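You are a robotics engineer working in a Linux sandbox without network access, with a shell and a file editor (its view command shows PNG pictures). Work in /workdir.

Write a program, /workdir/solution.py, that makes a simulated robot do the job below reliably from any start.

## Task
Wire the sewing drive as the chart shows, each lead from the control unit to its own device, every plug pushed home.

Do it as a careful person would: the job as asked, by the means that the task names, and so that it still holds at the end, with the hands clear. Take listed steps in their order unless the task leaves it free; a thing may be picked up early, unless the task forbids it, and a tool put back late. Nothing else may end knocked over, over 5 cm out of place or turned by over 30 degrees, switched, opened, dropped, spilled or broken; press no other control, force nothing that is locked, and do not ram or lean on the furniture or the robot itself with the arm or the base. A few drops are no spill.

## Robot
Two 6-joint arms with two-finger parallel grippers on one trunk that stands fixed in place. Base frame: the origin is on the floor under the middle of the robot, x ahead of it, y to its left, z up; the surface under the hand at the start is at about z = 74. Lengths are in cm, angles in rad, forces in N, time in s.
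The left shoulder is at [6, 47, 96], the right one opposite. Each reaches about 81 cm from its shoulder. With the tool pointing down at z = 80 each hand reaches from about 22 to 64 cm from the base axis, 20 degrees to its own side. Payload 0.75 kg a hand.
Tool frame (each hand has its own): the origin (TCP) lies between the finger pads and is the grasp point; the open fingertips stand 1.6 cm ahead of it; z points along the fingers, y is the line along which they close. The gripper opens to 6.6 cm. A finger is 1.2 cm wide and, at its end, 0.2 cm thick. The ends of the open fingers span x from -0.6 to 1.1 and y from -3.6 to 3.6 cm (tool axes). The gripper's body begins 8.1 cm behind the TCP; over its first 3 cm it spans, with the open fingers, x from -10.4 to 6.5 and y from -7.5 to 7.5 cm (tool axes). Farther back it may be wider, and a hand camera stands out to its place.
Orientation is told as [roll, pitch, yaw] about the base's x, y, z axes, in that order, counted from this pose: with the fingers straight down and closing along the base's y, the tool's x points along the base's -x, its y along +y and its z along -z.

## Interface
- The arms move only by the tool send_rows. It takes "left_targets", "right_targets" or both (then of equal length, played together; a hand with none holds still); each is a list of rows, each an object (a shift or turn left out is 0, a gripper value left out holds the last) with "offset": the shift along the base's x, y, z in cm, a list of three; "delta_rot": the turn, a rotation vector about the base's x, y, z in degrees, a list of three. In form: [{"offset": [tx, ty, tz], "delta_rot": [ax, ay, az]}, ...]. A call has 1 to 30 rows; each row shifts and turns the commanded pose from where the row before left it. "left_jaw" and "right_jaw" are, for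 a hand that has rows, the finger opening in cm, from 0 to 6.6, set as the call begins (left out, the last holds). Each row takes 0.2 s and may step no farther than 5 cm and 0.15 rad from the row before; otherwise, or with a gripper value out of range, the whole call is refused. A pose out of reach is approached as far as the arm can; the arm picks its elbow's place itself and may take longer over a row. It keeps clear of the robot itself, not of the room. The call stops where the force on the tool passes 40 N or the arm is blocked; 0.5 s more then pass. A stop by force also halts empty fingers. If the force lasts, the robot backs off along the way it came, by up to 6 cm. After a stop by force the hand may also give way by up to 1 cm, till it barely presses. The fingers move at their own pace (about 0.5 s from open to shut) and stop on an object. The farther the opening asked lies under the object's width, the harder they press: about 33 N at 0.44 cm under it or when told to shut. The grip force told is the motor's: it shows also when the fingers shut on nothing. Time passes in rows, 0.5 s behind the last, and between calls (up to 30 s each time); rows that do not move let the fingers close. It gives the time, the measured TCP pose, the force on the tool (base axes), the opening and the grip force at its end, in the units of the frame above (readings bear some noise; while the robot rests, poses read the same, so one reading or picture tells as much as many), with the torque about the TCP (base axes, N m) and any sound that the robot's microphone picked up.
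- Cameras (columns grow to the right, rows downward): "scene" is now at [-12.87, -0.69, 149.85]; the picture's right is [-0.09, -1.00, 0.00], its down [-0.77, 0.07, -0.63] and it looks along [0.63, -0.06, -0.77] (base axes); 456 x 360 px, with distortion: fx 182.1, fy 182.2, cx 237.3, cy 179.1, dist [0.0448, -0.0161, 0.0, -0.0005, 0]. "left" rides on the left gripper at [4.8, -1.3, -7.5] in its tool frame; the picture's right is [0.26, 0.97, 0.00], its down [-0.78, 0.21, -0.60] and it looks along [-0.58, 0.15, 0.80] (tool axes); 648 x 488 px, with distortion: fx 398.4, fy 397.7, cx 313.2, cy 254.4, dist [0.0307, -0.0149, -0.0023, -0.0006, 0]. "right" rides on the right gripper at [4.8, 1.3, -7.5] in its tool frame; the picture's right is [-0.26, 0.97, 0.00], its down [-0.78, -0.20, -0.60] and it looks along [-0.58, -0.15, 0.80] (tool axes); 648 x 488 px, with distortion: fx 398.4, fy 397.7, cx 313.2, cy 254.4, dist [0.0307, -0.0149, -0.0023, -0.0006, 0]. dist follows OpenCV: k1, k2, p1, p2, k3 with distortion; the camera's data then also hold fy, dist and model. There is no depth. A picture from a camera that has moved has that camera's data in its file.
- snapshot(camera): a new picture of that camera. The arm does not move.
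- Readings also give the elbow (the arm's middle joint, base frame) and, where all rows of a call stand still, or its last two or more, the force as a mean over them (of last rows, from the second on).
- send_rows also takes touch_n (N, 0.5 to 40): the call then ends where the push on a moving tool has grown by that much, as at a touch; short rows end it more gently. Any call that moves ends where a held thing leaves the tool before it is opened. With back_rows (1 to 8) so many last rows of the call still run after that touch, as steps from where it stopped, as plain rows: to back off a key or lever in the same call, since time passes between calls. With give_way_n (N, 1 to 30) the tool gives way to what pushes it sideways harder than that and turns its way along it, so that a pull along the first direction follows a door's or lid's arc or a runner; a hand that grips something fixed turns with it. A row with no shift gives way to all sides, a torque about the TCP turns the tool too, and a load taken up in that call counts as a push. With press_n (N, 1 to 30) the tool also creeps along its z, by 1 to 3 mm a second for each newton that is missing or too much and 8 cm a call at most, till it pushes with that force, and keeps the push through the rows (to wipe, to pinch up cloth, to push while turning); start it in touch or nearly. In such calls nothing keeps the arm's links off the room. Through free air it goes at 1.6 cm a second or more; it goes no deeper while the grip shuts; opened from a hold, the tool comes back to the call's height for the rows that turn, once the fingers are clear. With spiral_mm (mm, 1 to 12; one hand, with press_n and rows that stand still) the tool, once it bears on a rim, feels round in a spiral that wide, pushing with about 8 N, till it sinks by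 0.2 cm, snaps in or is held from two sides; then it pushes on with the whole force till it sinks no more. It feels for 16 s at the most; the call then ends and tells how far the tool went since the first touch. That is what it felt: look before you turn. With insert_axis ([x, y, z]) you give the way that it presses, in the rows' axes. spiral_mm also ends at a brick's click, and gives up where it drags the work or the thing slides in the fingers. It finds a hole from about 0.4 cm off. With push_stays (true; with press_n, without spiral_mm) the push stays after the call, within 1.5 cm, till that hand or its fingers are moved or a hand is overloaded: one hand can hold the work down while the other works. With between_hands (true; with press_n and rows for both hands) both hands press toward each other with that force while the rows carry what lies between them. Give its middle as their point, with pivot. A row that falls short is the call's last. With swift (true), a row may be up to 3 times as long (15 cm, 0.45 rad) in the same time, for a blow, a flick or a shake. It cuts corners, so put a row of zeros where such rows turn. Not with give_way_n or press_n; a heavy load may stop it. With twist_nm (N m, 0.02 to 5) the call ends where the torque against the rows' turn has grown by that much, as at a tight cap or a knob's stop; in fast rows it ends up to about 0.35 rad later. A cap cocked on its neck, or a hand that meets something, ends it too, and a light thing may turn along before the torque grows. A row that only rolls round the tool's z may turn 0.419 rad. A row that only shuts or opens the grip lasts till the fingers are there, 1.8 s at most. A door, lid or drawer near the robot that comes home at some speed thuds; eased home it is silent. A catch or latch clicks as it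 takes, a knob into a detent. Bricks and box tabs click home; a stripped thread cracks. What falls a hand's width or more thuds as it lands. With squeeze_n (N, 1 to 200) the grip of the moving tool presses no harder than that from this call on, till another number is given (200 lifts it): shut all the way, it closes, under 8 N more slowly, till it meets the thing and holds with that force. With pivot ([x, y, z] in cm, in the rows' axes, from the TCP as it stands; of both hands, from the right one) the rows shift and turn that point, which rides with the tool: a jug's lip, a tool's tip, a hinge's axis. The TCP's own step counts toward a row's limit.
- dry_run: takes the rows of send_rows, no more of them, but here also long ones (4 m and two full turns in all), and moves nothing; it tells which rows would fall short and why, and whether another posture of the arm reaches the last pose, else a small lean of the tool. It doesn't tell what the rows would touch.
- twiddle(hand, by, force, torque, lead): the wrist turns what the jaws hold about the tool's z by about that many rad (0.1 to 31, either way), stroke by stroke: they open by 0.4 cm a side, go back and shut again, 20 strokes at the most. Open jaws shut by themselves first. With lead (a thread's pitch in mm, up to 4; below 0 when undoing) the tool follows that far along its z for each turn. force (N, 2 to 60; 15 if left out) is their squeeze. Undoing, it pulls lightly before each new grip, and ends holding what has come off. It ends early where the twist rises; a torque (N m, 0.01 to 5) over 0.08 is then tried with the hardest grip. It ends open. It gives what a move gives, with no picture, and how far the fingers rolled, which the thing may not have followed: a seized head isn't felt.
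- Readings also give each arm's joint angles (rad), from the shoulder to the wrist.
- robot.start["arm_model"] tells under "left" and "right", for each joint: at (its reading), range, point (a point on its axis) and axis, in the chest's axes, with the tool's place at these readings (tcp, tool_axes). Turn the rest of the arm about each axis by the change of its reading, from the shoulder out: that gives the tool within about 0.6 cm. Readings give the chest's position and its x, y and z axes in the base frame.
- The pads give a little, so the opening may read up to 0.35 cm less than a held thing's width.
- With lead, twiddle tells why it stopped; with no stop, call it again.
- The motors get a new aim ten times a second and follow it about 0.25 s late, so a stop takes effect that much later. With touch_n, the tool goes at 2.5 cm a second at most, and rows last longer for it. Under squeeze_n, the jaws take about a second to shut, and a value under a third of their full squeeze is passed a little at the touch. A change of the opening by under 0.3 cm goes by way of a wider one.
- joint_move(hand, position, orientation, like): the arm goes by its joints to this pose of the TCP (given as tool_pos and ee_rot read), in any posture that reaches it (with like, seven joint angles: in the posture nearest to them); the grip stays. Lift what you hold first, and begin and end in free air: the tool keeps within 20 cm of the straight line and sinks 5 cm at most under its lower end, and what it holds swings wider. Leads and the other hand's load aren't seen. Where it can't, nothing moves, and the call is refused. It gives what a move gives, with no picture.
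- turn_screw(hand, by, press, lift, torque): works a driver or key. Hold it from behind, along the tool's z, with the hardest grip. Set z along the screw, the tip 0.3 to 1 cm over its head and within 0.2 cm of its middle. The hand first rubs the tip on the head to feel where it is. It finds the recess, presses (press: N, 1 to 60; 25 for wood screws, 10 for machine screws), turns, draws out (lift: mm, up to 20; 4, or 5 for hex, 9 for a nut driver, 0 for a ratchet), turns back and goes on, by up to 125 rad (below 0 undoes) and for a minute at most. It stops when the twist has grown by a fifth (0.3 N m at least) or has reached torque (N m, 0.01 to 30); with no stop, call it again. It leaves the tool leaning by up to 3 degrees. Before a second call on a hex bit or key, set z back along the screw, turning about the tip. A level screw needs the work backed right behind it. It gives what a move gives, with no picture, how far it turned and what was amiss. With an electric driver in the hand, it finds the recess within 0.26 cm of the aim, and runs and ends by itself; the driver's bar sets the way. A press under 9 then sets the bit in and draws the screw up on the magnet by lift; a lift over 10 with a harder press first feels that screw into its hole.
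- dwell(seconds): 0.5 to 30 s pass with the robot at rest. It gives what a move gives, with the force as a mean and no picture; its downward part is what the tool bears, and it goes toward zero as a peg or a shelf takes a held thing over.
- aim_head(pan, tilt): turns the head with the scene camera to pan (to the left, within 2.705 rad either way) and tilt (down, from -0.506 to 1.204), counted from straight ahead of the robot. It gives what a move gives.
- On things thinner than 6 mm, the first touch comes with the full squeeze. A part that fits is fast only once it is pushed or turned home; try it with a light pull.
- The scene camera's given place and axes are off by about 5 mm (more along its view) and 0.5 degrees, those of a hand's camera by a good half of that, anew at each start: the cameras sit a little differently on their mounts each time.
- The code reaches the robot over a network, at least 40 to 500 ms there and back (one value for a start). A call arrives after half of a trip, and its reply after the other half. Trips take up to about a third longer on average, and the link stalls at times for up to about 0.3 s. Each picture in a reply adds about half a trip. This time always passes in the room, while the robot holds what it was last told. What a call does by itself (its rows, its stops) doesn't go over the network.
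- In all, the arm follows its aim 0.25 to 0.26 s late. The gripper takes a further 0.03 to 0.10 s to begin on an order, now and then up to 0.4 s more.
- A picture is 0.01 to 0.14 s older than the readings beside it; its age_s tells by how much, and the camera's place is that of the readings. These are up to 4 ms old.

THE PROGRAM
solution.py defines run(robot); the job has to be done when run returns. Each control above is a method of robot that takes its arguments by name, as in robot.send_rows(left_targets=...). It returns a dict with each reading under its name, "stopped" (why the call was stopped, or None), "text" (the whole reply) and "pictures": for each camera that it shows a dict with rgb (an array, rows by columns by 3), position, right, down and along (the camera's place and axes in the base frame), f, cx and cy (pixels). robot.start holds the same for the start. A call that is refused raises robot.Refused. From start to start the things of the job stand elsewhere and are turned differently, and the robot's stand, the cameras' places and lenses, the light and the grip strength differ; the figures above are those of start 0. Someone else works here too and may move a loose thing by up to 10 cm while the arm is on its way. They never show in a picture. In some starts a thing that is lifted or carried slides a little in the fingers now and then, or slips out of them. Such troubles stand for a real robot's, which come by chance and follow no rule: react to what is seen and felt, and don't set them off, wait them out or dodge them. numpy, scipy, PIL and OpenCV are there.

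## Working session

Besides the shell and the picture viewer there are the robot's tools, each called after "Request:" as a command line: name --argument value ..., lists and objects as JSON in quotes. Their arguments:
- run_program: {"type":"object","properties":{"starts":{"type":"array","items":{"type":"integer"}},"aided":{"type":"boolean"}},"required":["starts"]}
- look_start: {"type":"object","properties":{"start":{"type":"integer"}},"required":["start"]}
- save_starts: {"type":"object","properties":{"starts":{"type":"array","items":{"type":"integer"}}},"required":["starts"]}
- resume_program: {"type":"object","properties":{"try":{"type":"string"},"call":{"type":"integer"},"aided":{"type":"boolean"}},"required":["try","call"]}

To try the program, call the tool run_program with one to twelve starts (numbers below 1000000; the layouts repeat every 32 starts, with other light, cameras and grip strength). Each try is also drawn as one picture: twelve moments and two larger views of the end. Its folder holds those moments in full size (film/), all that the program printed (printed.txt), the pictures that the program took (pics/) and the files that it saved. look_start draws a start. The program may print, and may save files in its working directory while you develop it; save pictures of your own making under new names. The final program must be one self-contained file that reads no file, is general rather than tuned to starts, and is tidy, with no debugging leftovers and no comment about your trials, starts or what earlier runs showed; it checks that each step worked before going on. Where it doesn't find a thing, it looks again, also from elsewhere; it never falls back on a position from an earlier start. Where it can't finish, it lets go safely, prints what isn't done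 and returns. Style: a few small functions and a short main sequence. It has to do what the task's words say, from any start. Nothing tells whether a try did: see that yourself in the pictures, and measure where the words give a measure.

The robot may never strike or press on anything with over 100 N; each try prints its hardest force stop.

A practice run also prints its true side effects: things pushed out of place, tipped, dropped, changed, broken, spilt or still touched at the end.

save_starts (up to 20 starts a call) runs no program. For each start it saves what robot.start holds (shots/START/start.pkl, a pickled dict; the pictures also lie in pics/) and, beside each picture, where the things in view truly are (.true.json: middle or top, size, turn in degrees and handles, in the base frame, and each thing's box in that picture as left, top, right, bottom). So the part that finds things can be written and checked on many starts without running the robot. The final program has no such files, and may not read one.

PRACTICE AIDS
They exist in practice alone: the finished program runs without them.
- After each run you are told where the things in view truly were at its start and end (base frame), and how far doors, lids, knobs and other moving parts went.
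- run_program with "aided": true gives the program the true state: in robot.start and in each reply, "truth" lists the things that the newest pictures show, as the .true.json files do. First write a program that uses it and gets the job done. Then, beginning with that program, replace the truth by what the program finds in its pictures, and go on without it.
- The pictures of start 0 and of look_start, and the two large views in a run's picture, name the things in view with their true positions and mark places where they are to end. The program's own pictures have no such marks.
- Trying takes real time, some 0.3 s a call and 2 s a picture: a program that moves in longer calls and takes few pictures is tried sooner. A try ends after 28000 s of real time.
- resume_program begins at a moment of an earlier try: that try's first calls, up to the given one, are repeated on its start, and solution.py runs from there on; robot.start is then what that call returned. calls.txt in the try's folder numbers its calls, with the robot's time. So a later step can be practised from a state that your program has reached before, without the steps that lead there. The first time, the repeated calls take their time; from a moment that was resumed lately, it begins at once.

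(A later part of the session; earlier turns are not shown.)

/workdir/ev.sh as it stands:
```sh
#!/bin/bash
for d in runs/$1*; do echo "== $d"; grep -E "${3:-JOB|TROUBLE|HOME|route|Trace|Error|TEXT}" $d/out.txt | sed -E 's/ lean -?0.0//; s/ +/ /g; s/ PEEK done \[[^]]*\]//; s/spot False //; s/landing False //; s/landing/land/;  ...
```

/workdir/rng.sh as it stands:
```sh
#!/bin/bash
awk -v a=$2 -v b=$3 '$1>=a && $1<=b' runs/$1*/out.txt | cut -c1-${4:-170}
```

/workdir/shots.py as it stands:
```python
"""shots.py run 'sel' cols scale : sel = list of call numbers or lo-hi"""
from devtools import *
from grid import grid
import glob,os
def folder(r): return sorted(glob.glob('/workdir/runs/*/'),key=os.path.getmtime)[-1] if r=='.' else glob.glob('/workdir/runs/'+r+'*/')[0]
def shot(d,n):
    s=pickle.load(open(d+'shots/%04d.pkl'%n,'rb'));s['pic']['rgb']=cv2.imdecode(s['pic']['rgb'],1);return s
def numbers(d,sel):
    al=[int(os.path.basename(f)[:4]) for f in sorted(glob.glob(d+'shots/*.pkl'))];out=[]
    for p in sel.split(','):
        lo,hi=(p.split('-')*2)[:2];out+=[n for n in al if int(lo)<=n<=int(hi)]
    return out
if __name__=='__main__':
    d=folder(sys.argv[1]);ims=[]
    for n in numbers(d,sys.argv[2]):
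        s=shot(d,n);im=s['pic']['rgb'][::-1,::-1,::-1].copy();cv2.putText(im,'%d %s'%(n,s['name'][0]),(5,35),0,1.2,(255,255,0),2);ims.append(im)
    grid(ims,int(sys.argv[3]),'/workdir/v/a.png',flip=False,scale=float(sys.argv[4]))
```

```bash
cd /workdir; cat src/d_arm.py src/e_table.py
```

```text
# ---------------------------------------------------------------- arms

ALONG_FOREARM = np.array([[0, 0, -1], [0, 1, 0], [1, 0, 0]], float)   # wrist axes in the tool frame
# Expected errors: the six joints' zeros, the arm's base on the bench, the camera on the hand.
ERROR_SIZES = np.array([0.03, 0.01, 0.01, 0.06, 0.04, 0.06] + [3, 8, 0.4, 0.008, 0.008, 0.03]
                       + [0.25, 0.25, 0.45, 0.005, 0.005, 0.005])
JOINT_RANGES = np.array([[-3.0, 0.1, 0.55, -2.9, 0.2, -3.04], [3.0, 2.0, 2.7, 2.9, 2.18, 3.04]])
# How far each joint's command has to swing before a joint that turns back moves again.
DEAD_BANDS = np.array([0.005, 0.029, 0.013, 0.005, 0.009, 0.005])
JOINT_STIFFNESS = np.array([7000, 17500, 17500, 3500, 5500, 2000])   # N cm / rad
BENCH_GUESS = np.array([50.0, -2.0, 74.0])   # in the robot's frame; only aims the first look
PLATFORM_X, PLATFORM_Z = 17.5, 87.0   # the hand has to stay ahead of or above the robot's own platform
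OPEN = 6.6
SHORTFALLS = ("out of reach", "commanded pose is now the measured")


def camera_of(picture):
    axes = np.array([picture["right"], picture["down"], picture["along"]], float).T
    return pose(picture["position"], Rotation.from_matrix(axes).as_matrix())


class Arm:
    """One arm, calibrated against the bench from its own pictures as it works.

    Its joints are: waist, rise of the upper arm, bend of the elbow and the wrist's roll, bend and twist.
    """

    def __init__(self, robot, name):
        self.robot, self.name, self.side = robot, name, 1 if name == "left" else -1
        model = robot.start["arm_model"][name]
        shoulder, elbow, wrist = np.array(model["point"])[[1, 3, 5]]
        self.shoulder = shoulder + robot.start["chest position"]
        self.upper, self.fore, self.hand = np.linalg.norm([elbow - shoulder, wrist - elbow, model["tcp"] - wrist], axis=1)
        self.read(robot.start)
        self.command = self.forward(self.q)
        self.plain_mount = inverse(self.command) @ camera_of(robot.start["pictures"][name])
        self.bench_guess = BENCH_GUESS.copy()
        self.errors, self.spread = np.zeros(18), np.diag(ERROR_SIZES ** 2)
        self.sightings = []
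        self.wanted, self.way, self.lead = self.q, np.zeros(6), np.zeros(6)
        self.wood = None

    def forward(self, q, with_axes=False):
        """The tool's pose in the robot's frame as the robot itself reckons it."""
        waist = turn(q[0] * Z)
        elbow = self.shoulder + self.upper * (waist @ turn(-q[1] * Y))[:, 0]
        forearm = waist @ turn((q[2] - q[1]) * Y)
        wrist = elbow + self.fore * forearm[:, 0]
        rolled = forearm @ turn(q[3] * X)
        hand = rolled @ turn(q[4] * Y) @ turn(q[5] * X)
        T = pose(wrist + self.hand * hand[:, 0], hand @ ALONG_FOREARM.T)
        if not with_axes:
            return T
        return (T, np.array([self.shoulder, self.shoulder, elbow, wrist, wrist, wrist]),
                np.array([Z, -waist[:, 1], waist[:, 1], forearm[:, 0], rolled[:, 1], hand[:, 0]]))

    def backward(self, T):
        """The joints for a pose in the robot's frame, or for a stack of poses."""
        x, y, z = np.moveaxis(T[..., :3, 3] - self.hand * T[..., :3, 2] - self.shoulder, -1, 0)
        cosine = (x * x + y * y + z * z - self.upper ** 2 - self.fore ** 2) / (2 * self.upper * self.fore)
        waist, bend = np.arctan2(y, x), np.arccos(np.clip(cosine, -1, 1))
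        rise = np.arctan2(z, np.hypot(x, y)) + np.arctan2(self.fore * np.sin(bend), self.upper + self.fore * np.cos(bend))
        along = np.stack([np.cos(waist), np.sin(waist), np.tan(rise - bend)], -1) * np.cos(rise - bend)[..., None]
        across = np.stack([-np.sin(waist), np.cos(waist), 0 * waist], -1)
        W = np.stack([along, across, np.cross(along, across)], -2) @ T[..., :3, :3] @ ALONG_FOREARM
        return np.stack([waist, rise, bend, np.arctan2(W[..., 1, 0], -W[..., 2, 0]),
                         np.arccos(np.clip(W[..., 0, 0], -1, 1)), np.arctan2(W[..., 0, 1], W[..., 0, 2])], -1)

    def base(self):
        """The robot's frame in the bench frame, as this arm's pictures have it."""
        return nudged(pose(self.shoulder - self.bench_guess), self.errors[6:12]) @ pose(-self.shoulder)

    def mount(self):
        return self.plain_mount @ nudged(np.eye(4), self.errors[12:])

    def tool(self, q=None):
        return self.base() @ self.forward((self.q if q is None else q) + self.errors[:6])

    def joints_for(self, T):
        q = self.backward(inverse(self.base()) @ T) - self.errors[:6]
        q[..., 5] = wrap(q[..., 5])
        return q

    def room(self, T):
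        """How far, in rad, the joints stay from their limits at this pose; nearness to the platform counts alike."""
        q = self.joints_for(T)
        free = np.minimum(q - JOINT_RANGES[0], JOINT_RANGES[1] - q)
        free[..., 3] = free[..., 3] * np.sin(q[..., 4]) - 0.1   # a nearly straight wrist rolls far for a small turn
        x, _, z = np.moveaxis((inverse(self.base()) @ T)[..., :3, :] @ HAND_CORNERS.T, -2, 0)
        return np.minimum(free.min(-1), 0.15 * np.maximum(x - PLATFORM_X, z - PLATFORM_Z).min(-1))

    def camera_model(self, q):
        """The camera's pose at these joints, and how each of the errors moves it."""
        base = self.base()
        T, points, axes = self.forward(q + self.errors[:6], True)
        camera = base @ T @ self.mount()
        points, axes = apply(base, points), axes @ base[:3, :3].T
        J = np.zeros((6, 18))
        J[:, :6] = np.c_[np.cross(axes, camera[:3, 3] - points), axes].T
        J[:, 6:12] = np.eye(6)
        J[:3, 9:12] = np.cross(np.eye(3), camera[:3, 3] - points[0]).T
        J[:3, 12:15] = J[3:, 15:] = camera[:3, :3]
        return camera, J

    def calibrate(self):
        """Fits the errors to all sightings of the bench; those near the present posture count most."""
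        for round_ in range(4):
            A, b = np.diag(ERROR_SIZES ** -2.0), -self.errors / ERROR_SIZES ** 2
            for q, seen, information in self.sightings:
                camera, J = self.camera_model(q)
                far = min(np.linalg.norm((q - self.q) * [2, 2, 1, 0.5, 0.5, 0.5]), 1.5)
                noise = np.diag([0.015 + 0.04 * far] * 3 + [0.001 + 0.001 * far] * 3) ** 2
                W, miss = np.linalg.solve(np.eye(6) + information @ noise, information), gap(seen, camera)
                if round_ > 1:
                    W = W / (1 + miss @ W @ miss / 12)
                A, b = A + J.T @ W @ J, b + J.T @ W @ miss
            self.errors = self.errors + np.linalg.solve(A, b)
        self.spread = np.linalg.inv(A)

    def read(self, reply):
        axes = Rotation.from_euler("xyz", reply[self.name + "_ee_rot"]).as_matrix() @ DOWN
        self.q = self.backward(pose(reply[self.name + "_tool_pos"], axes))
        self.opening = reply[self.name + "_width"]
        self.force = np.array(reply[self.name + "_wrist_force"], float)
        self.reply = reply

    def holds(self):
        return self.opening > 0.2 and self.reply[self.name + "_grip_force"] > 5

    def look(self):
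        """Takes a picture; what it shows of the bench improves the calibration."""
        picture = self.robot.snapshot(camera=self.name)["pictures"][self.name]
        self.q = self.backward(camera_of(picture) @ inverse(self.plain_mount))
        camera, J = self.camera_model(self.q)
        view = View(picture, camera, self.mount(), self.opening, 4 if len(self.sightings) > 4 else 10)
        sighting = locate_camera(DRIVE_EDGES, view, J @ self.spread @ J.T)
        if sighting:
            self.sightings.append((self.q, *sighting))
            self.calibrate()
            view.camera = self.camera_model(self.q)[0]
        note(setattr(view, 'located', sighting is not None)) if False else setattr(view, 'located', sighting is not None)
        wood = wood_colour(view)
        self.wood = self.wood if wood is None else wood
        view.shares = None if self.wood is None else colour_shares(view.rgb, self.wood)
        return view

    def send(self, commands, opening=None):
        """Plays these commanded poses as rows; returns why the robot stopped short, if it did."""
        rows, jaw = [], {} if opening is None else {self.name + "_jaw": float(opening)}
        elbow_step = 0.03 if self.holds() else 0.06
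        for T in commands:
            step, bend = gap(T, self.command), abs(self.backward(T)[2] - self.backward(self.command)[2])
            parts = int(max(np.linalg.norm(step[:3]) / 4.9, np.linalg.norm(step[3:]) / 0.145, bend / elbow_step)) + 1
            rows += [{"offset": (step[:3] / parts).tolist(), "delta_rot": np.degrees(step[3:] / parts).tolist()}] * parts
            self.command = T
        for first in range(0, len(rows), 30):
            try:
                self.read(self.robot.send_rows(**{self.name + "_targets": rows[first:first + 30]}, **jaw))
                stopped = self.reply["stopped"] or next((words for words in SHORTFALLS if words in self.reply["text"]), None)
            except self.robot.Refused as refusal:
                stopped = str(refusal)
            if stopped:
                self.command = self.forward(self.q)
                return stopped
        return None

    def grip(self, opening):
        self.send([self.command] * 3, opening)

    def take_up_friction(self, change):
        """Lets the command lead the joints that this change moves by their friction; tells which those are."""
        moving = np.abs(change) > 0.002
        way = np.where(moving, np.sign(change), self.way)
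        self.lead, self.way = self.lead + (way - self.way) * DEAD_BANDS / 2, way
        return moving

    def follow(self, path, learning=1.0, opening=None):
        """Moves the tool through these poses, and learns from what it lags at the end."""
        commands, q = [], self.q if learning == 1 else self.wanted
        for T in path:
            self.wanted = self.joints_for(T)
            q = np.where(self.take_up_friction(self.wanted - q), self.wanted, q)
            commands.append(self.forward(self.wanted + self.lead))
        stopped = self.send(commands, opening)
        if stopped or apart(self.tool(), path[-1]) > 3.5:
            self.way, self.lead = np.zeros(6), np.zeros(6)
            if np.linalg.norm(self.force) < 25:
                self.command = self.forward(self.q)
            raise Trouble(f"the {self.name} arm fell short: {stopped or 'something holds it back'}")
        self.lead = self.lead + learning * np.clip(wrap(self.wanted - self.q), -0.03, 0.03)

    def go(self, goal, stride=1.5):
        self.follow(line(self.tool(), goal, stride))

    def ease(self, goal, count=26):
        """Moves along a line, starting and stopping softly, so that a hanging lead does not swing."""
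        start = self.tool()
        self.follow([nudged(start, gap(goal, start) * (1 - np.cos(a)) / 2) for a in np.linspace(0, np.pi, count + 1)[1:]])

    def glide(self, start, goal, stride):
        """Moves along a line in short steps, making up for the error after each."""
        for T in line(start, goal, stride):
            self.follow([T], learning=0.45)

    def swing(self, start, goal, stride):
        """Poses from start to goal with the joints turning evenly and the height changing evenly."""
        first, last = self.joints_for(start), self.joints_for(goal)
        count = int(max(np.linalg.norm(goal[:3, 3] - start[:3, 3]), 25 * np.abs(last - first).max()) / stride) + 1
        shares = np.arange(1, count + 1) / count
        poses = [self.tool(first + s * (last - first)) for s in shares]
        return [shifted(T, (s * goal[2, 3] + (1 - s) * start[2, 3] - T[2, 3]) * Z) for s, T in zip(shares, poses)]

    def push(self, goal, force):
        """Aims at goal and bears on along the bench's x with about this force; the joints are not alike in stiffness."""
        q = self.joints_for(goal)
        self.take_up_friction(self.joints_for(shifted(goal, 0.3 * np.sign(force) * X)) - q)
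        T, points, axes = self.forward(q, True)
        torques = np.cross(axes, apply(T, (0, 0, 1.3)) - points) @ self.base()[0, :3] * force
        return self.send([self.forward(q + self.lead + torques / JOINT_STIFFNESS)])

    def relax(self):
        self.lead, self.way = self.lead - self.way * DEAD_BANDS / 2, np.zeros(6)
        self.send([self.forward(self.q + self.lead)])


# ---------------------------------------------------------------- what lies on the table

class Lead:
    """A lead, the sockets that it belongs in (by their y), and those in which its plugs are home."""

    def __init__(self, colour, circuit):
        self.colour, self.circuit, self.shape = colour, circuit, SHAPES[circuit.kind]
        self.sockets, self.home = (circuit.unit_y, circuit.device.y), set()
        self.setbacks = 0   # how often it was handled since one of its plugs last went home
        self.tipping = 0.0   # how one of its plugs was last tipped over
        self.landings = []   # where its other plug was laid down after hoisting it

    def empty_sockets(self):
        return [y for y in self.sockets if y not in self.home]

    def place_name(self, y):
        return f"{self.circuit.name} socket of the " + ("control unit" if y == self.circuit.unit_y else "device")


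def home_pose(y, roll=0.0):
    return pose((-BODY_END, y, SOCKET_Z), turn(roll * X))


def upright(plug):
    """The frame at a plug with its x along the plug and its z straight up."""
    return pose(plug[:3, 3], turn(np.arctan2(plug[1, 0], plug[0, 0]) * Z))


def roll_of(plug, shape):
    """How far a plug is rolled from lying flat, up to a quarter turn either way."""
    return 0.0 if shape.round else wrap(2 * np.arctan2(plug[2, 1], plug[2, 2])) / 2


def axis_height(shape, roll):
    return shape.half_width * abs(np.sin(roll)) + shape.half_height * abs(np.cos(roll))


def whole(shape):
    """Corners of a plug's parts: its body, its boot and its tip."""
    return [shape.body, BOOT, rod((BODY_END, 0.35), (BODY_END + shape.tip, 0.35))]


def cells_of(points):
    return np.round((points[..., :2] - TABLE_CORNER) / CELL).astype(np.int32)[..., ::-1]


def covered(image, frames, along, across, step=CELL):
    """The marked area of a map in two strips, on either side of the x axis of a frame or of a stack of them."""
    xs, ys = np.arange(*along, step), np.arange(*across, step)
    xs, ys = [grid.ravel() for grid in np.meshgrid(xs, np.r_[ys, -ys])]
    points = np.swapaxes(frames[..., [0, 1, 3]] @ np.array([xs, ys, np.ones_like(xs)]), -1, -2)
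    values = View.sample(image, cells_of(points).reshape(-1, len(xs), 2))
    return values.sum(1).reshape(frames.shape[:-2]) * step ** 2


class Table:
    """The loose plugs and the cables on the table, as the newest pictures have them."""

    def __init__(self, leads):
        self.leads = leads
        self.cables = {colour: np.zeros(TABLE_GRID.shape[:2], bool) for colour in COLOURS}
        self.plugs = []
        self.disturb()

    def disturb(self):
        """From now on, nothing counts as freshly seen."""
        self.fresh, self.seen = [], np.zeros(TABLE_GRID.shape[:2], np.float32)

    def is_fresh(self, plug):
        return any(plug is p for p in self.fresh)

    def forget(self, plug):
        self.plugs = [p for p in self.plugs if p is not plug]

    def lose(self, lead):
        self.plugs = [p for p in self.plugs if p.colour != lead.colour]

    def trust(self, plug):
        self.plugs.append(plug)
        self.fresh.append(plug)

    def loose(self, lead):
        return [p for p in self.plugs if p.colour == lead.colour]

    def shows_cable(self, lead, place):
        return (np.linalg.norm(TABLE_GRID[self.cables[lead.colour]][:, :2] - place, axis=1) < 10).sum() > 20

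    def update(self, view):
        eye, camera = view.camera[:3, 3], inverse(view.camera)
        for lead in self.leads.values():
            for y in lead.home:
                view.hide(apply(camera @ home_pose(y), np.r_[lead.shape.body, BOOT]), 3)
        rays = eye - TABLE_GRID
        pixels, known = view.project(TABLE_GRID)
        known &= (TABLE_GRID[..., 0] < -0.4) & (np.hypot(rays[..., 0], rays[..., 1]) < 1.5 * rays[..., 2])
        shares = {colour: view.sample(view.shares[colour], pixels) for colour in COLOURS}
        shares["white"] *= (TABLE_GRID[..., 0] > TABLE_EDGE_X + 0.8) & (np.abs(TABLE_GRID[..., 1]) < 60)
        anything = np.max(list(shares.values()), axis=0)
        for colour, lead in self.leads.items():
            share = shares[colour]
            if lead.empty_sockets():
                found = detect_plugs(share, known & (anything < share + 0.5), colour, lead.shape, eye)
                self.merge(lead, found, known)
                for plug, part in product(found, (1.08 * lead.shape.body, BOOT)):
                    cv2.fillConvexPoly(share, cells_of(shadow(apply(plug.pose, part), eye)), 0)
            self.cables[colour][known] = share[known] > 0.6
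        for plug in self.plugs:   # a metal tip looks like white cable
            tip = rod((BODY_END, 0.6), (BODY_END + self.leads[plug.colour].shape.tip + 0.3, 0.6))
            cv2.fillConvexPoly(self.cables["white"].view(np.uint8), cells_of(shadow(apply(plug.pose, tip), eye)), 0)
        self.seen[known] = 1

    def merge(self, lead, found, known):
        """Takes a picture's plugs of one lead in place of those that it should have shown."""
        def in_sight(plug):
            columns, rows = cells_of(apply(plug.pose, 1.3 * lead.shape.body)).T
            return known[np.clip(rows, 0, len(known) - 1), np.clip(columns, 0, known.shape[1] - 1)].all()

        old = [p for p in self.loose(lead)
               if not in_sight(p) or (self.is_fresh(p) and any(apart(p.pose, f.pose) < 1.5 for f in found))]
        self.fresh += found
        kept = []
        for plug in sorted(found + old, key=lambda p: -p.score - 0.25 * self.is_fresh(p)):
            if all(apart(plug.pose, p.pose) > 1.5 for p in kept):
                kept.append(plug)
        self.lose(lead)
        self.plugs += kept[:len(lead.empty_sockets())]

    def crowd(self, but):
        """Maps of the cables and of the loose plugs, without this one plug or this whole lead.

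        A finished lead counts more, since its loop stands above the table and can be pulled out.
        """
        cables = np.max([self.cables[c] * np.float32(1 if lead.empty_sockets() else 1.5)
                         for c, lead in self.leads.items() if lead is not but], axis=0)
        plugs = np.zeros_like(cables)
        for plug in self.plugs:
            lead = self.leads[plug.colour]
            for part in whole(lead.shape) if plug is not but and lead is not but else ():
                cv2.fillConvexPoly(plugs, cv2.convexHull(cells_of(apply(plug.pose, part))), 1)
        return cables, plugs
```

```bash
cd /workdir; ./ev.sh 026_start14 170; ./ev.sh 026_start8 170
```

```text
== runs/026_start14
35 JOB right white cost 9.2 grasp 8.0 -0.10 pitch 20 from (-11.4 4.7 y 100) land (-12.0 -6.0 y 95) to -39.50
72 HOME white -39.50 w(-15.0 -10.9 0.7 y-90 t90) w(-2.4 -40.1 3.2 y0 t90)
75 JOB right white cost 0.3 grasp 0.3 -0.10 pitch 10 from (-14.7 -10.6 y 90) to -8.40
108 HOME white -8.40 w(-1.9 -9.0 3.1 y-180 t92) w(-2.4 -40.1 3.2 y0 t90)
113 JOB left blue cost 12.8 grasp 4.1 -0.10 pitch 20 from (-11.7 18.3 y -90) spot (-15.0 6.9 y -59) land (-12.0 30.0 y 82) to None
139 JOB right blue cost 2.2 grasp 1.9 -0.55 pitch 0 from (-7.9 -0.9 y -50) land (-14.5 0.0 y 105) to -20.00
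179 HOME blue -20.00 b(-1.9 -20.6 3.1 y0 t92) b(-15.0 -2.9 0.7 y-71 t90)
181 JOB right blue cost 0.1 grasp 0.1 -0.10 pitch 20 from (-14.8 -2.8 y 109) to 0.00
215 HOME blue 0.00 b(-1.9 -20.6 3.1 y0 t92) b(-1.5 -0.6 3.1 y-180 t92)
220 JOB left green cost 13.9 grasp 5.1 -0.10 pitch 35 from (-18.1 32.1 y 80) land (-17.0 16.0 y 82) to -4.20
265 TEXT stopped in row 1 (left hand): the arm was blocked
268 TEXT stopped in row 2 (left hand): the force on the tool passed its limit at 40 N (the readings are from after the stop)
278 TEXT stopped in row 1 (left hand): the arm was blocked
282 TEXT stopped in row 1 (left hand): the arm was blocked
283 TROUBLE the green plug does not come out of its socket
292 JOB right green cost 0.1 grasp 0.1 -0.10 pitch 20 from (-1.7 -4.2 3.2 yaw 0) to -4.20
329 TEXT heard: pop
369 HOME green -4.20 g(-13.9 17.5 0.7 y61 t90) g(-0.7 -4.8 3.2 y1 t89)
375 JOB right green cost 0.7 grasp 0.1 -0.10 pitch 28 from (-14.7 17.0 y 59) to -30.50
420 HOME green -30.50 g(-1.2 -31.1 3.2 y0 t91) g(-0.7 -4.8 3.2 y0 t90)
424 JOB right yellow cost 15.5 grasp 4.1 -0.10 pitch 28 from (-7.3 -41.4 y -90) land (-17.0 -10.0 y -84) to 8.40
478 HOME yellow 8.40 y(-18.3 -9.7 0.7 y85 t90) y(-0.6 7.8 3.2 y0 t90)
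481 JOB left yellow cost 2.1 grasp 1.7 -0.55 pitch 40 from (-17.8 -8.4 y -90) to 37.00
522 HOME yellow 37.00 y(-0.1 36.4 3.2 y-180 t90) y(-0.7 7.8 3.2 y0 t90)
527 JOB right red cost 16.8 grasp 4.1 -0.10 pitch 20 back from (-19.3 -20.1 y 90) spot (-18.0 1.0 y -90) land (-17.0 -24.0 y -87) to None
549 JOB left red cost 4.5 grasp 1.2 -0.10 pitch 20 from (-17.8 0.9 y -120) land (-17.0 4.0 y -84) to 22.50
553 TROUBLE replan rolled
559 JOB left red cost 6.6 grasp 3.3 -0.10 pitch 20 from (-19.3 0.5 y -140) land (-17.0 4.0 y -84) to 22.50
575 TROUBLE the red plug is not seen between the fingers as it should be
591 JOB left red cost 7.8 grasp 2.7 -0.10 pitch 20 from (-13.8 6.2 y -60) land (-10.0 48.0 y 63) to 22.50
631 HOME red 22.50 r(-1.4 21.9 3.2 y0 t89) r(-15.4 32.6 1.0 y149 t90)
636 JOB left red cost 10.8 grasp 0.6 -0.10 pitch 0 from (-15.7 32.6 y -29) spot (-18.0 2.7 y 180) to None
639 TROUBLE replan rolled
644 JOB left red cost 11.7 grasp 0.6 -0.10 pitch 0 tip 0.8 from (-15.7 32.9 1.0 yaw -27) roll -89 spot (-18.0 0.8 y 180) to None
666 JOB right red cost 12.2 grasp 0.3 -0.10 pitch 35 back from (-23.7 1.2 y 0) spot (-13.5 -5.2 y -59) to None
681 JOB right red cost 0.9 grasp 0.1 -0.10 pitch 28 from (-14.1 -5.2 y -19) to 4.20
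716 HOME red 4.20 r(-1.6 21.4 3.2 y13 t89) r(-1.8 3.6 3.1 y-180 t92)
741 JOB left red cost 6.0 grasp 6.0 -0.95 pitch 20 from (-0.9 23.1 y 20) to 22.50
744 TEXT heard: pop
748 TEXT stopped in row 1 (left hand): the force on the tool passed its limit at 40 N (the readings are from after the stop)
748 TROUBLE the fingers did not close squarely on the red plug alone
754 JOB left red cost 3.3 grasp 3.3 -0.55 pitch 10 from (-2.7 22.8 y 0) to 22.50
761 route 18 0.12
786 HOME red 22.50 r(-1.4 21.9 3.2 y0 t90) r(-1.8 3.6 3.2 y-178 t91)
== runs/026_start8
39 JOB right white cost 35.4 grasp 33.8 -0.55 pitch 40 crossed from (-24.0 13.2 y 109) land (-14.5 -40.0 y -71) to -8.40
85 HOME white -8.40 w(-1.6 -8.4 3.3 y1 t87) w(-20.7 -37.1 0.7 y-81 t90)
87 JOB right white cost 0.7 grasp 0.1 -0.10 pitch 28 from (-20.7 -37.2 y -80) to -39.50
120 HOME white -39.50 w(-1.6 -8.4 3.3 y1 t87) w(-1.6 -39.5 3.2 y0 t89)
124 JOB right yellow cost 33.5 grasp 24.2 -0.10 pitch 20 from (-6.3 -20.7 y -60) spot (-15.0 -3.0 y -30) land (-17.0 -36.0 y -93) to None
157 JOB left yellow cost 25.8 grasp 25.0 -0.10 pitch 20 from (-15.0 -3.9 y -10) land (-17.0 28.0 y 83) to 8.40
207 HOME yellow 8.40 y(-19.2 28.4 0.7 y-112 t90) y(-0.6 8.4 3.2 y0 t90)
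209 JOB left yellow cost 0.6 grasp 0.1 -0.10 pitch 20 from (-19.6 27.5 y 70) to 37.00
250 HOME yellow 37.00 y(-0.6 37.0 3.2 y-180 t91) y(-0.6 8.4 3.2 y0 t90)
253 JOB right red cost 28.3 grasp 18.9 -0.10 pitch 20 from (-14.1 -9.1 y 80) spot (-18.0 -5.1 y -30) land (-10.0 -24.0 y -95) to None
279 JOB left red cost 19.1 grasp 18.1 -0.10 pitch 35 crossed from (-17.5 -4.9 y 0) land (-17.0 24.0 y 83) to 4.20
322 HOME red 4.20 r(-1.7 4.2 3.2 y0 t91) r(-13.6 24.4 0.7 y-101 t90)
324 JOB left red cost 0.3 grasp 0.3 -0.10 pitch 10 from (-13.6 24.3 y 80) to 22.50
356 HOME red 22.50 r(-1.7 4.2 3.2 y-1 t90) r(-1.7 22.5 3.2 y-180 t90)
360 JOB left green cost 16.7 grasp 4.1 -0.10 pitch 20 from (-13.3 43.8 y 100) spot (-16.5 4.9 y 59) land (-17.0 38.0 y 90) to None
385 JOB right green cost 13.7 grasp 1.1 -0.10 pitch 20 back from (-18.0 0.5 y -69) spot (-18.0 -7.1 y 119) land (-17.0 -40.0 y -88) to None
408 JOB right green cost 5.6 grasp 2.1 -0.10 pitch 20 from (-18.4 -36.3 y -90) land (-14.5 -8.0 y 103) to -30.50
459 HOME green -30.50 g(-0.6 -30.5 3.2 y0 t90)
461 JOB right green cost 4.6 grasp 0.6 -0.55 pitch 10 from (-15.4 -13.5 y 59) to -4.20
502 HOME green -4.20 g(-0.6 -4.2 3.2 y-180 t89) g(-0.6 -30.5 3.2 y0 t90)
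507 JOB left blue cost 35.1 grasp 11.3 -0.95 pitch 28 crossed from (-6.4 12.2 y -90) land (-17.0 24.0 y 108) to 0.00
516 TEXT stopped in row 13 (left hand): the force on the tool passed its limit at 40 N (the readings are from after the stop)
516 TROUBLE short: stopped in row 13 (left hand): the force on the tool passed its limit at 40 N (the readings are from after the stop)
543 JOB left blue cost 24.6 grasp 1.3 -0.10 pitch 35 from (-16.3 9.0 y -120) land (-17.0 32.0 y 104) to 0.00
623 HOME blue 0.00 b(-1.4 0.0 3.3 y0 t88) b(-15.4 34.4 0.7 y80 t90)
628 JOB left blue cost 9.0 grasp 0.1 -0.10 pitch 20 back from (-15.4 34.4 y 80) spot (-18.0 -7.2 y 180) to None
644 JOB right blue cost 0.3 grasp 0.3 -0.10 pitch 10 from (-17.7 -6.7 y 170) to -20.00
652 TROUBLE the fingers did not close squarely on the blue plug alone
659 JOB right blue cost 2.9 grasp 2.6 -0.55 pitch 20 from (-17.4 -6.0 y 160) to -20.00
662 TROUBLE replan rolled
665 JOB right blue cost 6.8 grasp 3.2 -0.55 pitch 20 lean -0.3 tip -0.8 from (-17.3 -6.0 1.2 yaw 157) roll 62 spot (-17.3 -6.0 y 157) to None
675 TEXT right hand out of reach, approached as far as the arm can: row 19 (row 19: joint 6 at its end (1 is at the shoulder); short by 1.0 cm and 0.017 rad)
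675 TROUBLE short: out of reach
684 JOB right blue cost 0.6 grasp 0.6 -0.55 pitch 10 from (-15.7 -9.7 y 80) to -20.00
716 HOME blue -20.00 b(-1.4 -20.0 3.2 y-180 t91)
```

```bash
cd /workdir; cat devtools.py; cat devrun.py; cat mont.py
```

```text
import sys,pickle,numpy as np,cv2,time
np.set_printoptions(precision=2,suppress=True,linewidth=220)
def load_lib(parts='abcdefgh'):
    import glob,types
    m=types.ModuleType('lib');sys.modules['lib']=m
    src=''.join(open(f).read() for f in sorted(glob.glob('/workdir/src/*.py')) if f.split('/')[-1][0] in parts)
    import os
    if not os.path.exists('/tmp/lib_all.py') or open('/tmp/lib_all.py').read()!=src: open('/tmp/lib_all.py','w').write(src)
    exec(compile(src,'/tmp/lib_all.py','exec'),m.__dict__);return m
class Spy:
    """records calls and the newest truth"""
    def __init__(s,robot,n=0): s.r=robot;s.start=robot.start;s.Refused=robot.Refused;s.n=n;s.truth=robot.start.get('truth');s.pic=None
    def __getattr__(s,k):
        if k.startswith('__'): raise AttributeError(k)
        def f(**a):
            s.n+=1;r=getattr(s.r,k)(**a)
            odd=[l for l in r.get('text','').split('\n') if l.strip() and not l.startswith(('left_','right_','chest','t:','head pan','stops so far','heard: snap')) and 'joints allow' not in l]
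            if odd and k=='send_rows':
                log(s.n,'   TEXT',' | '.join(odd)[:400])
            if r.get('truth'): s.truth=r['truth']
            if r.get('pictures'): s.pic=list(r['pictures'].values())[0]
            return r
        return f
    def __reduce__(s): return (int,(s.n,))
_out=None
def log(*a):
    global _out
    if _out is None: _out=open('out.txt','w')
    print(*a,file=_out,flush=True)
def true_plugs(truth,o,name):
    out=[]
    for t in truth or []:
        if t['name']==name+' plug': out.append((np.array(t['centre'])-o,np.radians(t['yaw']+90),t['tilt']))
    return out
shots=[]
def install(L,robot):
    import atexit
    def look(a,tag='',name=None):
        c0=a.camera_model(a.q)[0];v=a.look()
        log(robot.n,a.name,'LOOK',tag,v.located,'room %.2f'%a.room(a.tool()),'jump',L.gap(v.camera,c0)*[1,1,1,57,57,57],[ (t['centre'],t['yaw'],t['tilt']) for t in robot.truth or [] if t['name']==str(name)+' plug'])
        shots.append(dict(name=a.name,pic=robot.pic,camera=v.camera,mount=a.mount(),tool=a.tool(),opening=a.opening,truth=robot.truth,tag=tag,q=a.q))
        pickle.dump(shots,open('shots.pkl','wb'));return v
    def st(a,goal,tag=''):
        log(robot.n,tag,'t',a.reply['t'],'miss',L.gap(a.tool(),goal)*[1,1,1,57,57,57],'lead',L.gap(a.command,a.forward(a.q))[:3],'F',a.force,'w',a.opening,a.reply['stopped'],[l for l in a.reply['text'].split('\n') if not l.startswith(('left','right','chest','t:'))])
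    return look,st
"""dev wrapper: logging, shots, checkpoints"""
from devtools import *
import devtools,os,traceback,gzip
ORIG={0:(48,-7),1:(48,3),2:(53,3),4:(53,8)}
def make(robot,n=0):
    L=load_lib();robot=Spy(robot,n);t0=time.time();st={'o':None,'arm':None}
    L.note=lambda *a: log(robot.n,*[('%.2f'%x if isinstance(x,(float,np.floating)) else x) for x in a])
    L.brief=lambda T:'(%.1f %.1f %.1f yaw %d)'%(*T[:3,3],np.degrees(np.arctan2(T[1,0],T[0,0])))
    def origin():
        for t in robot.truth or []:
            if t['name']=='wiring chart': st['o']=(np.array(t['centre']),np.radians(t['yaw']+90))
        if st['o'] is None: return None
        c,y=st['o'];return L.pose(c*[1,1,0]+74*L.Z,L.turn(y*L.Z))@L.pose((-17.4,4.5,0))
    def truth_gap(p):
        B=origin()
        if B is None: return ''
        tip={'yellow':3,'green':3,'white':.95,'red':.9,'blue':1.3}[p.colour]
        c=[L.inverse(B)@L.pose(t['centre'],L.turn(np.radians(t['yaw']+90)*L.Z)@L.turn(np.radians(t['tilt']-90)*L.Y))@L.pose(((1-tip)/2,0,0)) for t in robot.truth if t['name']==p.colour+' plug']
        if not c: return 'no truth'
        T=min(c,key=lambda T:L.apart(T,p.pose));D=L.inverse(T)@p.pose
        return 'vs truth %s pitch %.1f yaw %.1f'%(D[:3,3],-np.degrees(D[2,0]),np.degrees(D[1,0]))
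    L.truth_gap=truth_gap
    def peek(tag,e):
        r=robot.snapshot(camera='scene');B=origin();os.makedirs('peeks',exist_ok=True)
        cv2.imwrite('peeks/%04d_%s.png'%(robot.n,tag),r['pictures']['scene']['rgb'][...,::-1])
        if B is None: return tag
        out=[]
        for t in robot.truth or []:
            if t['name'].endswith('plug'):
                c=L.apply(L.inverse(B),t['centre'])
                if e is None or t['name'][:-5]==e.colour or (c[2]>1.6 and not (abs(c[2]-3.2)<.3 and c[0]>-2.7)): out.append('%s(%.1f %.1f %.1f y%d t%d)'%(t['name'][0],*c,L.wrap(np.radians(t['yaw']+90))*57.3,t['tilt']))
        return 'PEEK %s %s %s'%(tag,e and e.arm.force.round(),' '.join(out))
    L.peek=peek
    look=L.Arm.look;os.makedirs('shots',exist_ok=True)
    def look2(a,*k,**kw):
        c0=a.camera_model(a.q)[0];v=look(a,*k,**kw);origin()
        log(robot.n,'   look',a.name,v.located,L.brief(a.tool()),'jump',(L.gap(v.camera,c0)*[1,1,1,57,57,57]),'rt %d'%(time.time()-t0))
        pickle.dump(dict(n=robot.n,name=a.name,pic={**robot.pic,'rgb':cv2.imencode('.png',robot.pic['rgb'])[1]},camera=v.camera,mount=a.mount(),tool=a.tool(),opening=a.opening,truth=robot.truth,q=a.q,wood=a.wood,bench=origin()),open('shots/%04d.pkl'%robot.n,'wb'))
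        return v
    L.Arm.look=look2
    choose=L.Workplace.choose_job
    def choose2(p):
        pickle.dump(p,gzip.open('ck_%d.pkl'%robot.n,'wb',1));log(robot.n,'CHECKPOINT cpu %d'%time.process_time())
        j=choose(p);log(robot.n,'   plugs',[(q.colour[0],L.brief(q.pose),round(float(q.score),2)) for q in p.table.plugs]);return j
    L.Workplace.choose_job=choose2
    return L,robot
def run(robot):
    L,robot=make(robot)
    try: L.run(robot)
    except Exception: log(traceback.format_exc());raise
def resume(robot,run_,n):
    L,robot=make(robot,n)
    p=pickle.load(gzip.open('/workdir/runs/%s/ck_%d.pkl'%(run_,n),'rb'))
    for a in p.arms: a.robot=robot
    return L,robot,p
"""mont.py run:n run:n ... -> v/a.png"""
from shots import *
ims=[]
for a in sys.argv[2:]:
    run,n=a.split(':');s=pickle.load(open(folder(run)+'shots/%04d.pkl'%int(n),'rb'))
    im=cv2.imdecode(s['pic']['rgb'],1)[::-1,::-1,::-1].copy();cv2.putText(im,a,(5,25),0,0.8,(255,255,255),2);ims.append(im)
c=int(sys.argv[1])
while len(ims)%c: ims.append(ims[0]*0)
im=np.vstack([np.hstack(ims[i:i+c]) for i in range(0,len(ims),c)])
k=min(1,1500/im.shape[1]);cv2.imwrite('v/a.png',cv2.resize(im,None,fx=k,fy=k,interpolation=cv2.INTER_AREA))
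```

```bash
cd /workdir; ./rng.sh 026_start14 246 335 190 | grep -v "look " | cut -c1-175
```

```text
247 at rim [-0.06 -0.11 -0.01  0.01  0.23 -0.2 ] room 0.24 [-8.5 15.9  4.7]
248   push 2.00 [-2.77  0.05  0.05 -0.04  0.08  0.04] [-8.2 14.   4.2] None False
249   push 2.00 [-2.5   0.06 -0.01  0.1  -0.04 -0.16] [-10.3  14.5   3.7] None False
250   push 2.00 [-2.13  0.06 -0.    0.11 -0.09 -0.01] [-9.4 15.7  2.9] None False
251   push 2.00 [-2.04  0.06 -0.01  0.56 -0.18 -0.36] [-10.7  14.4   4.2] None False
252   push 2.36 [-1.94  0.05 -0.05  0.62 -0.06 -0.29] [-7.4  8.3  2.5] None False
253   push 2.31 [-1.86  0.05 -0.    0.49 -0.   -0.34] [-12.2  17.2   5.1] None False
254   push 2.77 [-1.84  0.05 -0.01  0.62 -0.09 -0.44] [-9.9 10.8  3.9] None False
255   push 4.71 [-1.8   0.05 -0.01  0.77 -0.19 -0.71] [-6.4  2.5  2.2] None False
256   push 6.18 [-1.77  0.05 -0.    0.99 -0.25 -0.75] [-13.5  14.3   3.2] None False
257   push 7.96 [-1.65  0.08 -0.01  1.14 -0.51 -0.95] [-7.7  0.3 -0.1] None False
258   push 7.48 [-1.61  0.11  0.02  1.27 -0.59 -0.88] [-13.1  11.9   2.2] None False
259   push 9.10 [-1.56  0.1   0.13  1.07 -0.64 -0.66] [-12.7   8.4   2.5] None False
260   push 10.12 [-1.43  0.08  0.12  0.94 -0.69 -0.8 ] [-9.4 -3.7 -1.1] None False
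261   push 9.43 [-1.39  0.11  0.14  1.21 -0.75 -0.81] [-18.6  16.2   2.7] None False
262   push 10.89 [-1.37  0.09  0.15  1.17 -0.77 -0.83] [-13.9   4.4   1.4] None False
263   push 12.91 [-1.31  0.09  0.19  1.01 -0.91 -0.62] [-12.4  -1.2   1.4] None False
264   push 14.04 [-1.28  0.08  0.2   1.03 -0.96 -0.68] [-17.    4.9   1.3] None False
265    TEXT stopped in row 1 (left hand): the arm was blocked; the commanded pose is now the measured one
265   push 15.78 [-1.28  0.23  0.15  1.28 -0.78 -0.67] [-7.7 14.5  0.9] stopped False
266   push 12.78 [-0.71 -0.16  0.05  1.59 -0.63  0.22] [-25.   19.8   3.4] None False
267   push 9.78 [-0.1  -0.14  0.05  1.72 -0.43  0.83] [-25.4  27.3   4.5] None False
268    TEXT stopped in row 2 (left hand): the force on the tool passed its limit at 40 N (the readings are from after the stop); the commanded pose is now the measured one
268   push 6.78 [ 0.06 -0.07 -0.05  1.93  0.01  0.96] [-6.8 12.   2.2] stopped True
270 hold fit True 0.91 [-0.1   0.   -0.01  0.04 -0.49  0.21] vs truth [0.2  0.62 0.06] pitch 1.2 yaw 0.7 1.39
271   pull 2.00 [-0.06 -0.05 -0.08  1.84  0.57  1.39] [  9.2 -14.6  -6.4] None False
272   pull 3.54 [-0.06 -0.03 -0.09  1.27  0.71  1.3 ] [ 6.3 -5.7 -5.1] None False
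273   pull 6.04 [-0.06 -0.02 -0.1   1.16  0.9   1.16] [ 3.2  5.  -2.3] None False
274   pull 8.53 [-0.05  0.02 -0.11  1.07  1.04  1.13] [ 15.4 -13.9  -4.6] None False
275   pull 11.03 [-0.05  0.04 -0.12  1.1   1.27  1.08] [ 4.  12.5 -1.4] None False
276   pull 13.44 [-0.07  0.06 -0.13  1.04  1.47  0.98] [ 6.5 12.6 -1.4] None False
277   pull 15.47 [-0.09  0.11 -0.13  1.15  1.61  0.95] [ 8.3 12.3 -2.2] None False
278    TEXT stopped in row 1 (left hand): the arm was blocked; the commanded pose is now the measured one
278   pull 17.63 [-0.07 -0.04 -0.06  1.11  1.74  0.82] [  8.4 -14.   -1.7] stopped False
279   pull 14.63 [-0.21  0.11 -0.1   0.95  2.24  0.96] [ 6.2 16.3 -2. ] None False
280   pull 13.57 [-0.23  0.11 -0.09  1.03  2.31  0.97] [12.2  3.  -5.1] None False
281   pull 15.69 [-0.29  0.13 -0.11  0.79  2.38  1.  ] [ 24.7 -15.8  -6.6] None False
282    TEXT stopped in row 1 (left hand): the arm was blocked; the commanded pose is now the measured one
282   pull 16.68 [-0.22 -0.02 -0.03  0.86  2.19  0.75] [  7.8 -14.3  -2.6] stopped False
283 TROUBLE the green plug does not come out of its socket
288 home fit green -4.20 0.81 [-0.08  0.01 -0.07  8.91  0.03  0.28] vs truth [ 0.32  0.57 -0.06] pitch 1.0 yaw 1.3
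292 home fit green -4.20 0.80 [-0.2   0.01 -0.01  4.22 -0.66  0.1 ] vs truth [0.2  0.57 0.  ] pitch 0.3 yaw 1.1
292 CHECKPOINT cpu 68
292    plugs [('y', '(-7.2 -41.2 0.8 yaw -90)', 0.72), ('y', '(-10.9 -40.9 0.8 yaw -90)', 0.65), ('r', '(-23.1 -19.8 0.7 yaw 90)', 0.87), ('r', '(-19.3 -19.5 0.7 yaw 90)', 0.6
292 JOB right green cost 0.1 grasp 0.1 -0.10 pitch 20  lean 0.0   from (-1.7 -4.2 3.2 yaw 0)  spot False landing False to -4.20
295 hover fit 0.79 [-0.02  0.02  0.06  4.11  0.62  0.13] roll 0 vs truth [0.18 0.59 0.06] pitch 1.0 yaw 1.2
299 down [-0.05 -0.18 -0.17 -0.29  0.53  0.02]
300 width 1.45
301 hold fit False 0.44 [ 0.11 -0.03  0.06 -0.01  1.44  0.61] vs truth [ 0.24  0.56 -0.04] pitch 2.5 yaw 0.6 1.45
302   push 2.00 [-0.1   0.06 -0.13  0.13  0.98 -0.25] [-17.4 -15.4   6.6] None False
303   push 2.93 [-0.09  0.09 -0.15 -0.1   0.81 -0.63] [-14.8 -10.9   6.3] None False
304   push 5.18 [-0.06  0.1  -0.16 -0.21  0.64 -0.85] [-17.2 -12.2   7.1] None False
305   push 6.86 [-0.06  0.08 -0.16 -0.22  0.52 -0.91] [-18.4 -12.7   7. ] None False
306   push 9.26 [ 0.09  0.05 -0.12 -0.35  0.34 -0.58] [-21.1 -12.6   4.8] None False
307   push 8.13 [ 0.12  0.05 -0.12 -0.35  0.16 -0.65] [-18.   -6.9   5. ] None False
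308   push 9.73 [ 0.12  0.05 -0.11 -0.46  0.16 -0.63] [-20.   -8.6   6.2] None False
309   push 12.23 [ 0.26  0.04 -0.08 -0.34 -0.08 -0.49] [-24.8 -10.6   6.5] None False
310   push 11.21 [ 0.28  0.04 -0.08 -0.33 -0.08 -0.38] [-26.1 -14.9   6.4] None False
311   push 13.19 [ 0.52  0.   -0.05 -0.66 -0.63  0.01] [-26.  -13.7   4. ] None False
312   push 10.19 [ 0.58  0.01 -0.08 -1.06 -0.64  0.25] [-24.5 -14.6   3.1] None False
313   push 11.07 [ 0.59  0.01 -0.08 -1.06 -0.64  0.25] [-23.3 -13.9   4.1] None False
314   push 13.33 [ 0.74 -0.01 -0.06 -1.08 -0.65  0.63] [-27.2 -15.5   2.2] None False
316 hold fit False 0.77 [-0.69  0.    0.14  0.23  0.71 -0.18] vs truth [0.25 0.6  0.03] pitch 1.2 yaw 1.0 1.42
317   pull 2.00 [ 0.03  0.01  0.06 -0.1  -0.4   0.15] [16.3 14.2 -9.9] None False
318   pull 3.92 [ 0.04  0.04  0.08  0.1  -0.62 -0.12] [16.7 12.6 -8.1] None False
319   pull 6.42 [ 0.04  0.04  0.07  0.35 -0.62 -0.19] [13.4  6.2 -7.6] None False
320   pull 8.78 [-0.04  0.08  0.04  0.58 -0.43 -0.58] [16.9  9.4 -6.7] None False
321   pull 9.42 [-0.16  0.06  0.04  0.58 -0.32 -0.58] [17.6  9.6 -5. ] None False
322   pull 8.85 [-0.24  0.08  0.03  0.62 -0.2  -0.55] [14.1  4.1 -6.5] None False
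323   pull 9.29 [-0.28  0.09  0.03  0.66 -0.19 -0.82] [18.3  7.7 -7.6] None False
324   pull 10.76 [-0.45  0.11  0.01  0.86  0.22 -1.  ] [16.9  4.9 -6. ] None False
325   pull 8.99 [-0.52  0.1   0.04  0.75  0.28 -0.87] [16.8  8.1 -7.7] None False
326   pull 9.92 [-0.87  0.07  0.03  0.63  0.5  -0.8 ] [18.2  9.5 -5.3] None False
327   pull 6.92 [-1.09  0.1   0.06  0.72  0.5  -0.88] [12.8  6.1 -5.3] None False
328   pull 4.00 [-1.47  0.11  0.03  0.42  0.3  -0.97] [11.   8.8 -6.4] None False
329    TEXT heard: pop
329   pull 2.00 [-1.88  0.11  0.06  0.5   0.41 -0.88] [10.   9.2 -7.6] None False
330   pull 2.00 [-2.47  0.14  0.03  0.35  0.44 -1.06] [ 9.3 10.1 -6.5] None False
331   pull 2.00 [-3.54  0.71  0.2   0.42  0.43 -0.13] [ 8.3 12.3 -5.8] None False
335 hold fit True 0.82 [ 0.04 -0.   -0.02  0.07 -1.09 -0.04] vs truth [ 0.24  0.47 -0.06] pitch -1.2 yaw 1.0 1.40
```

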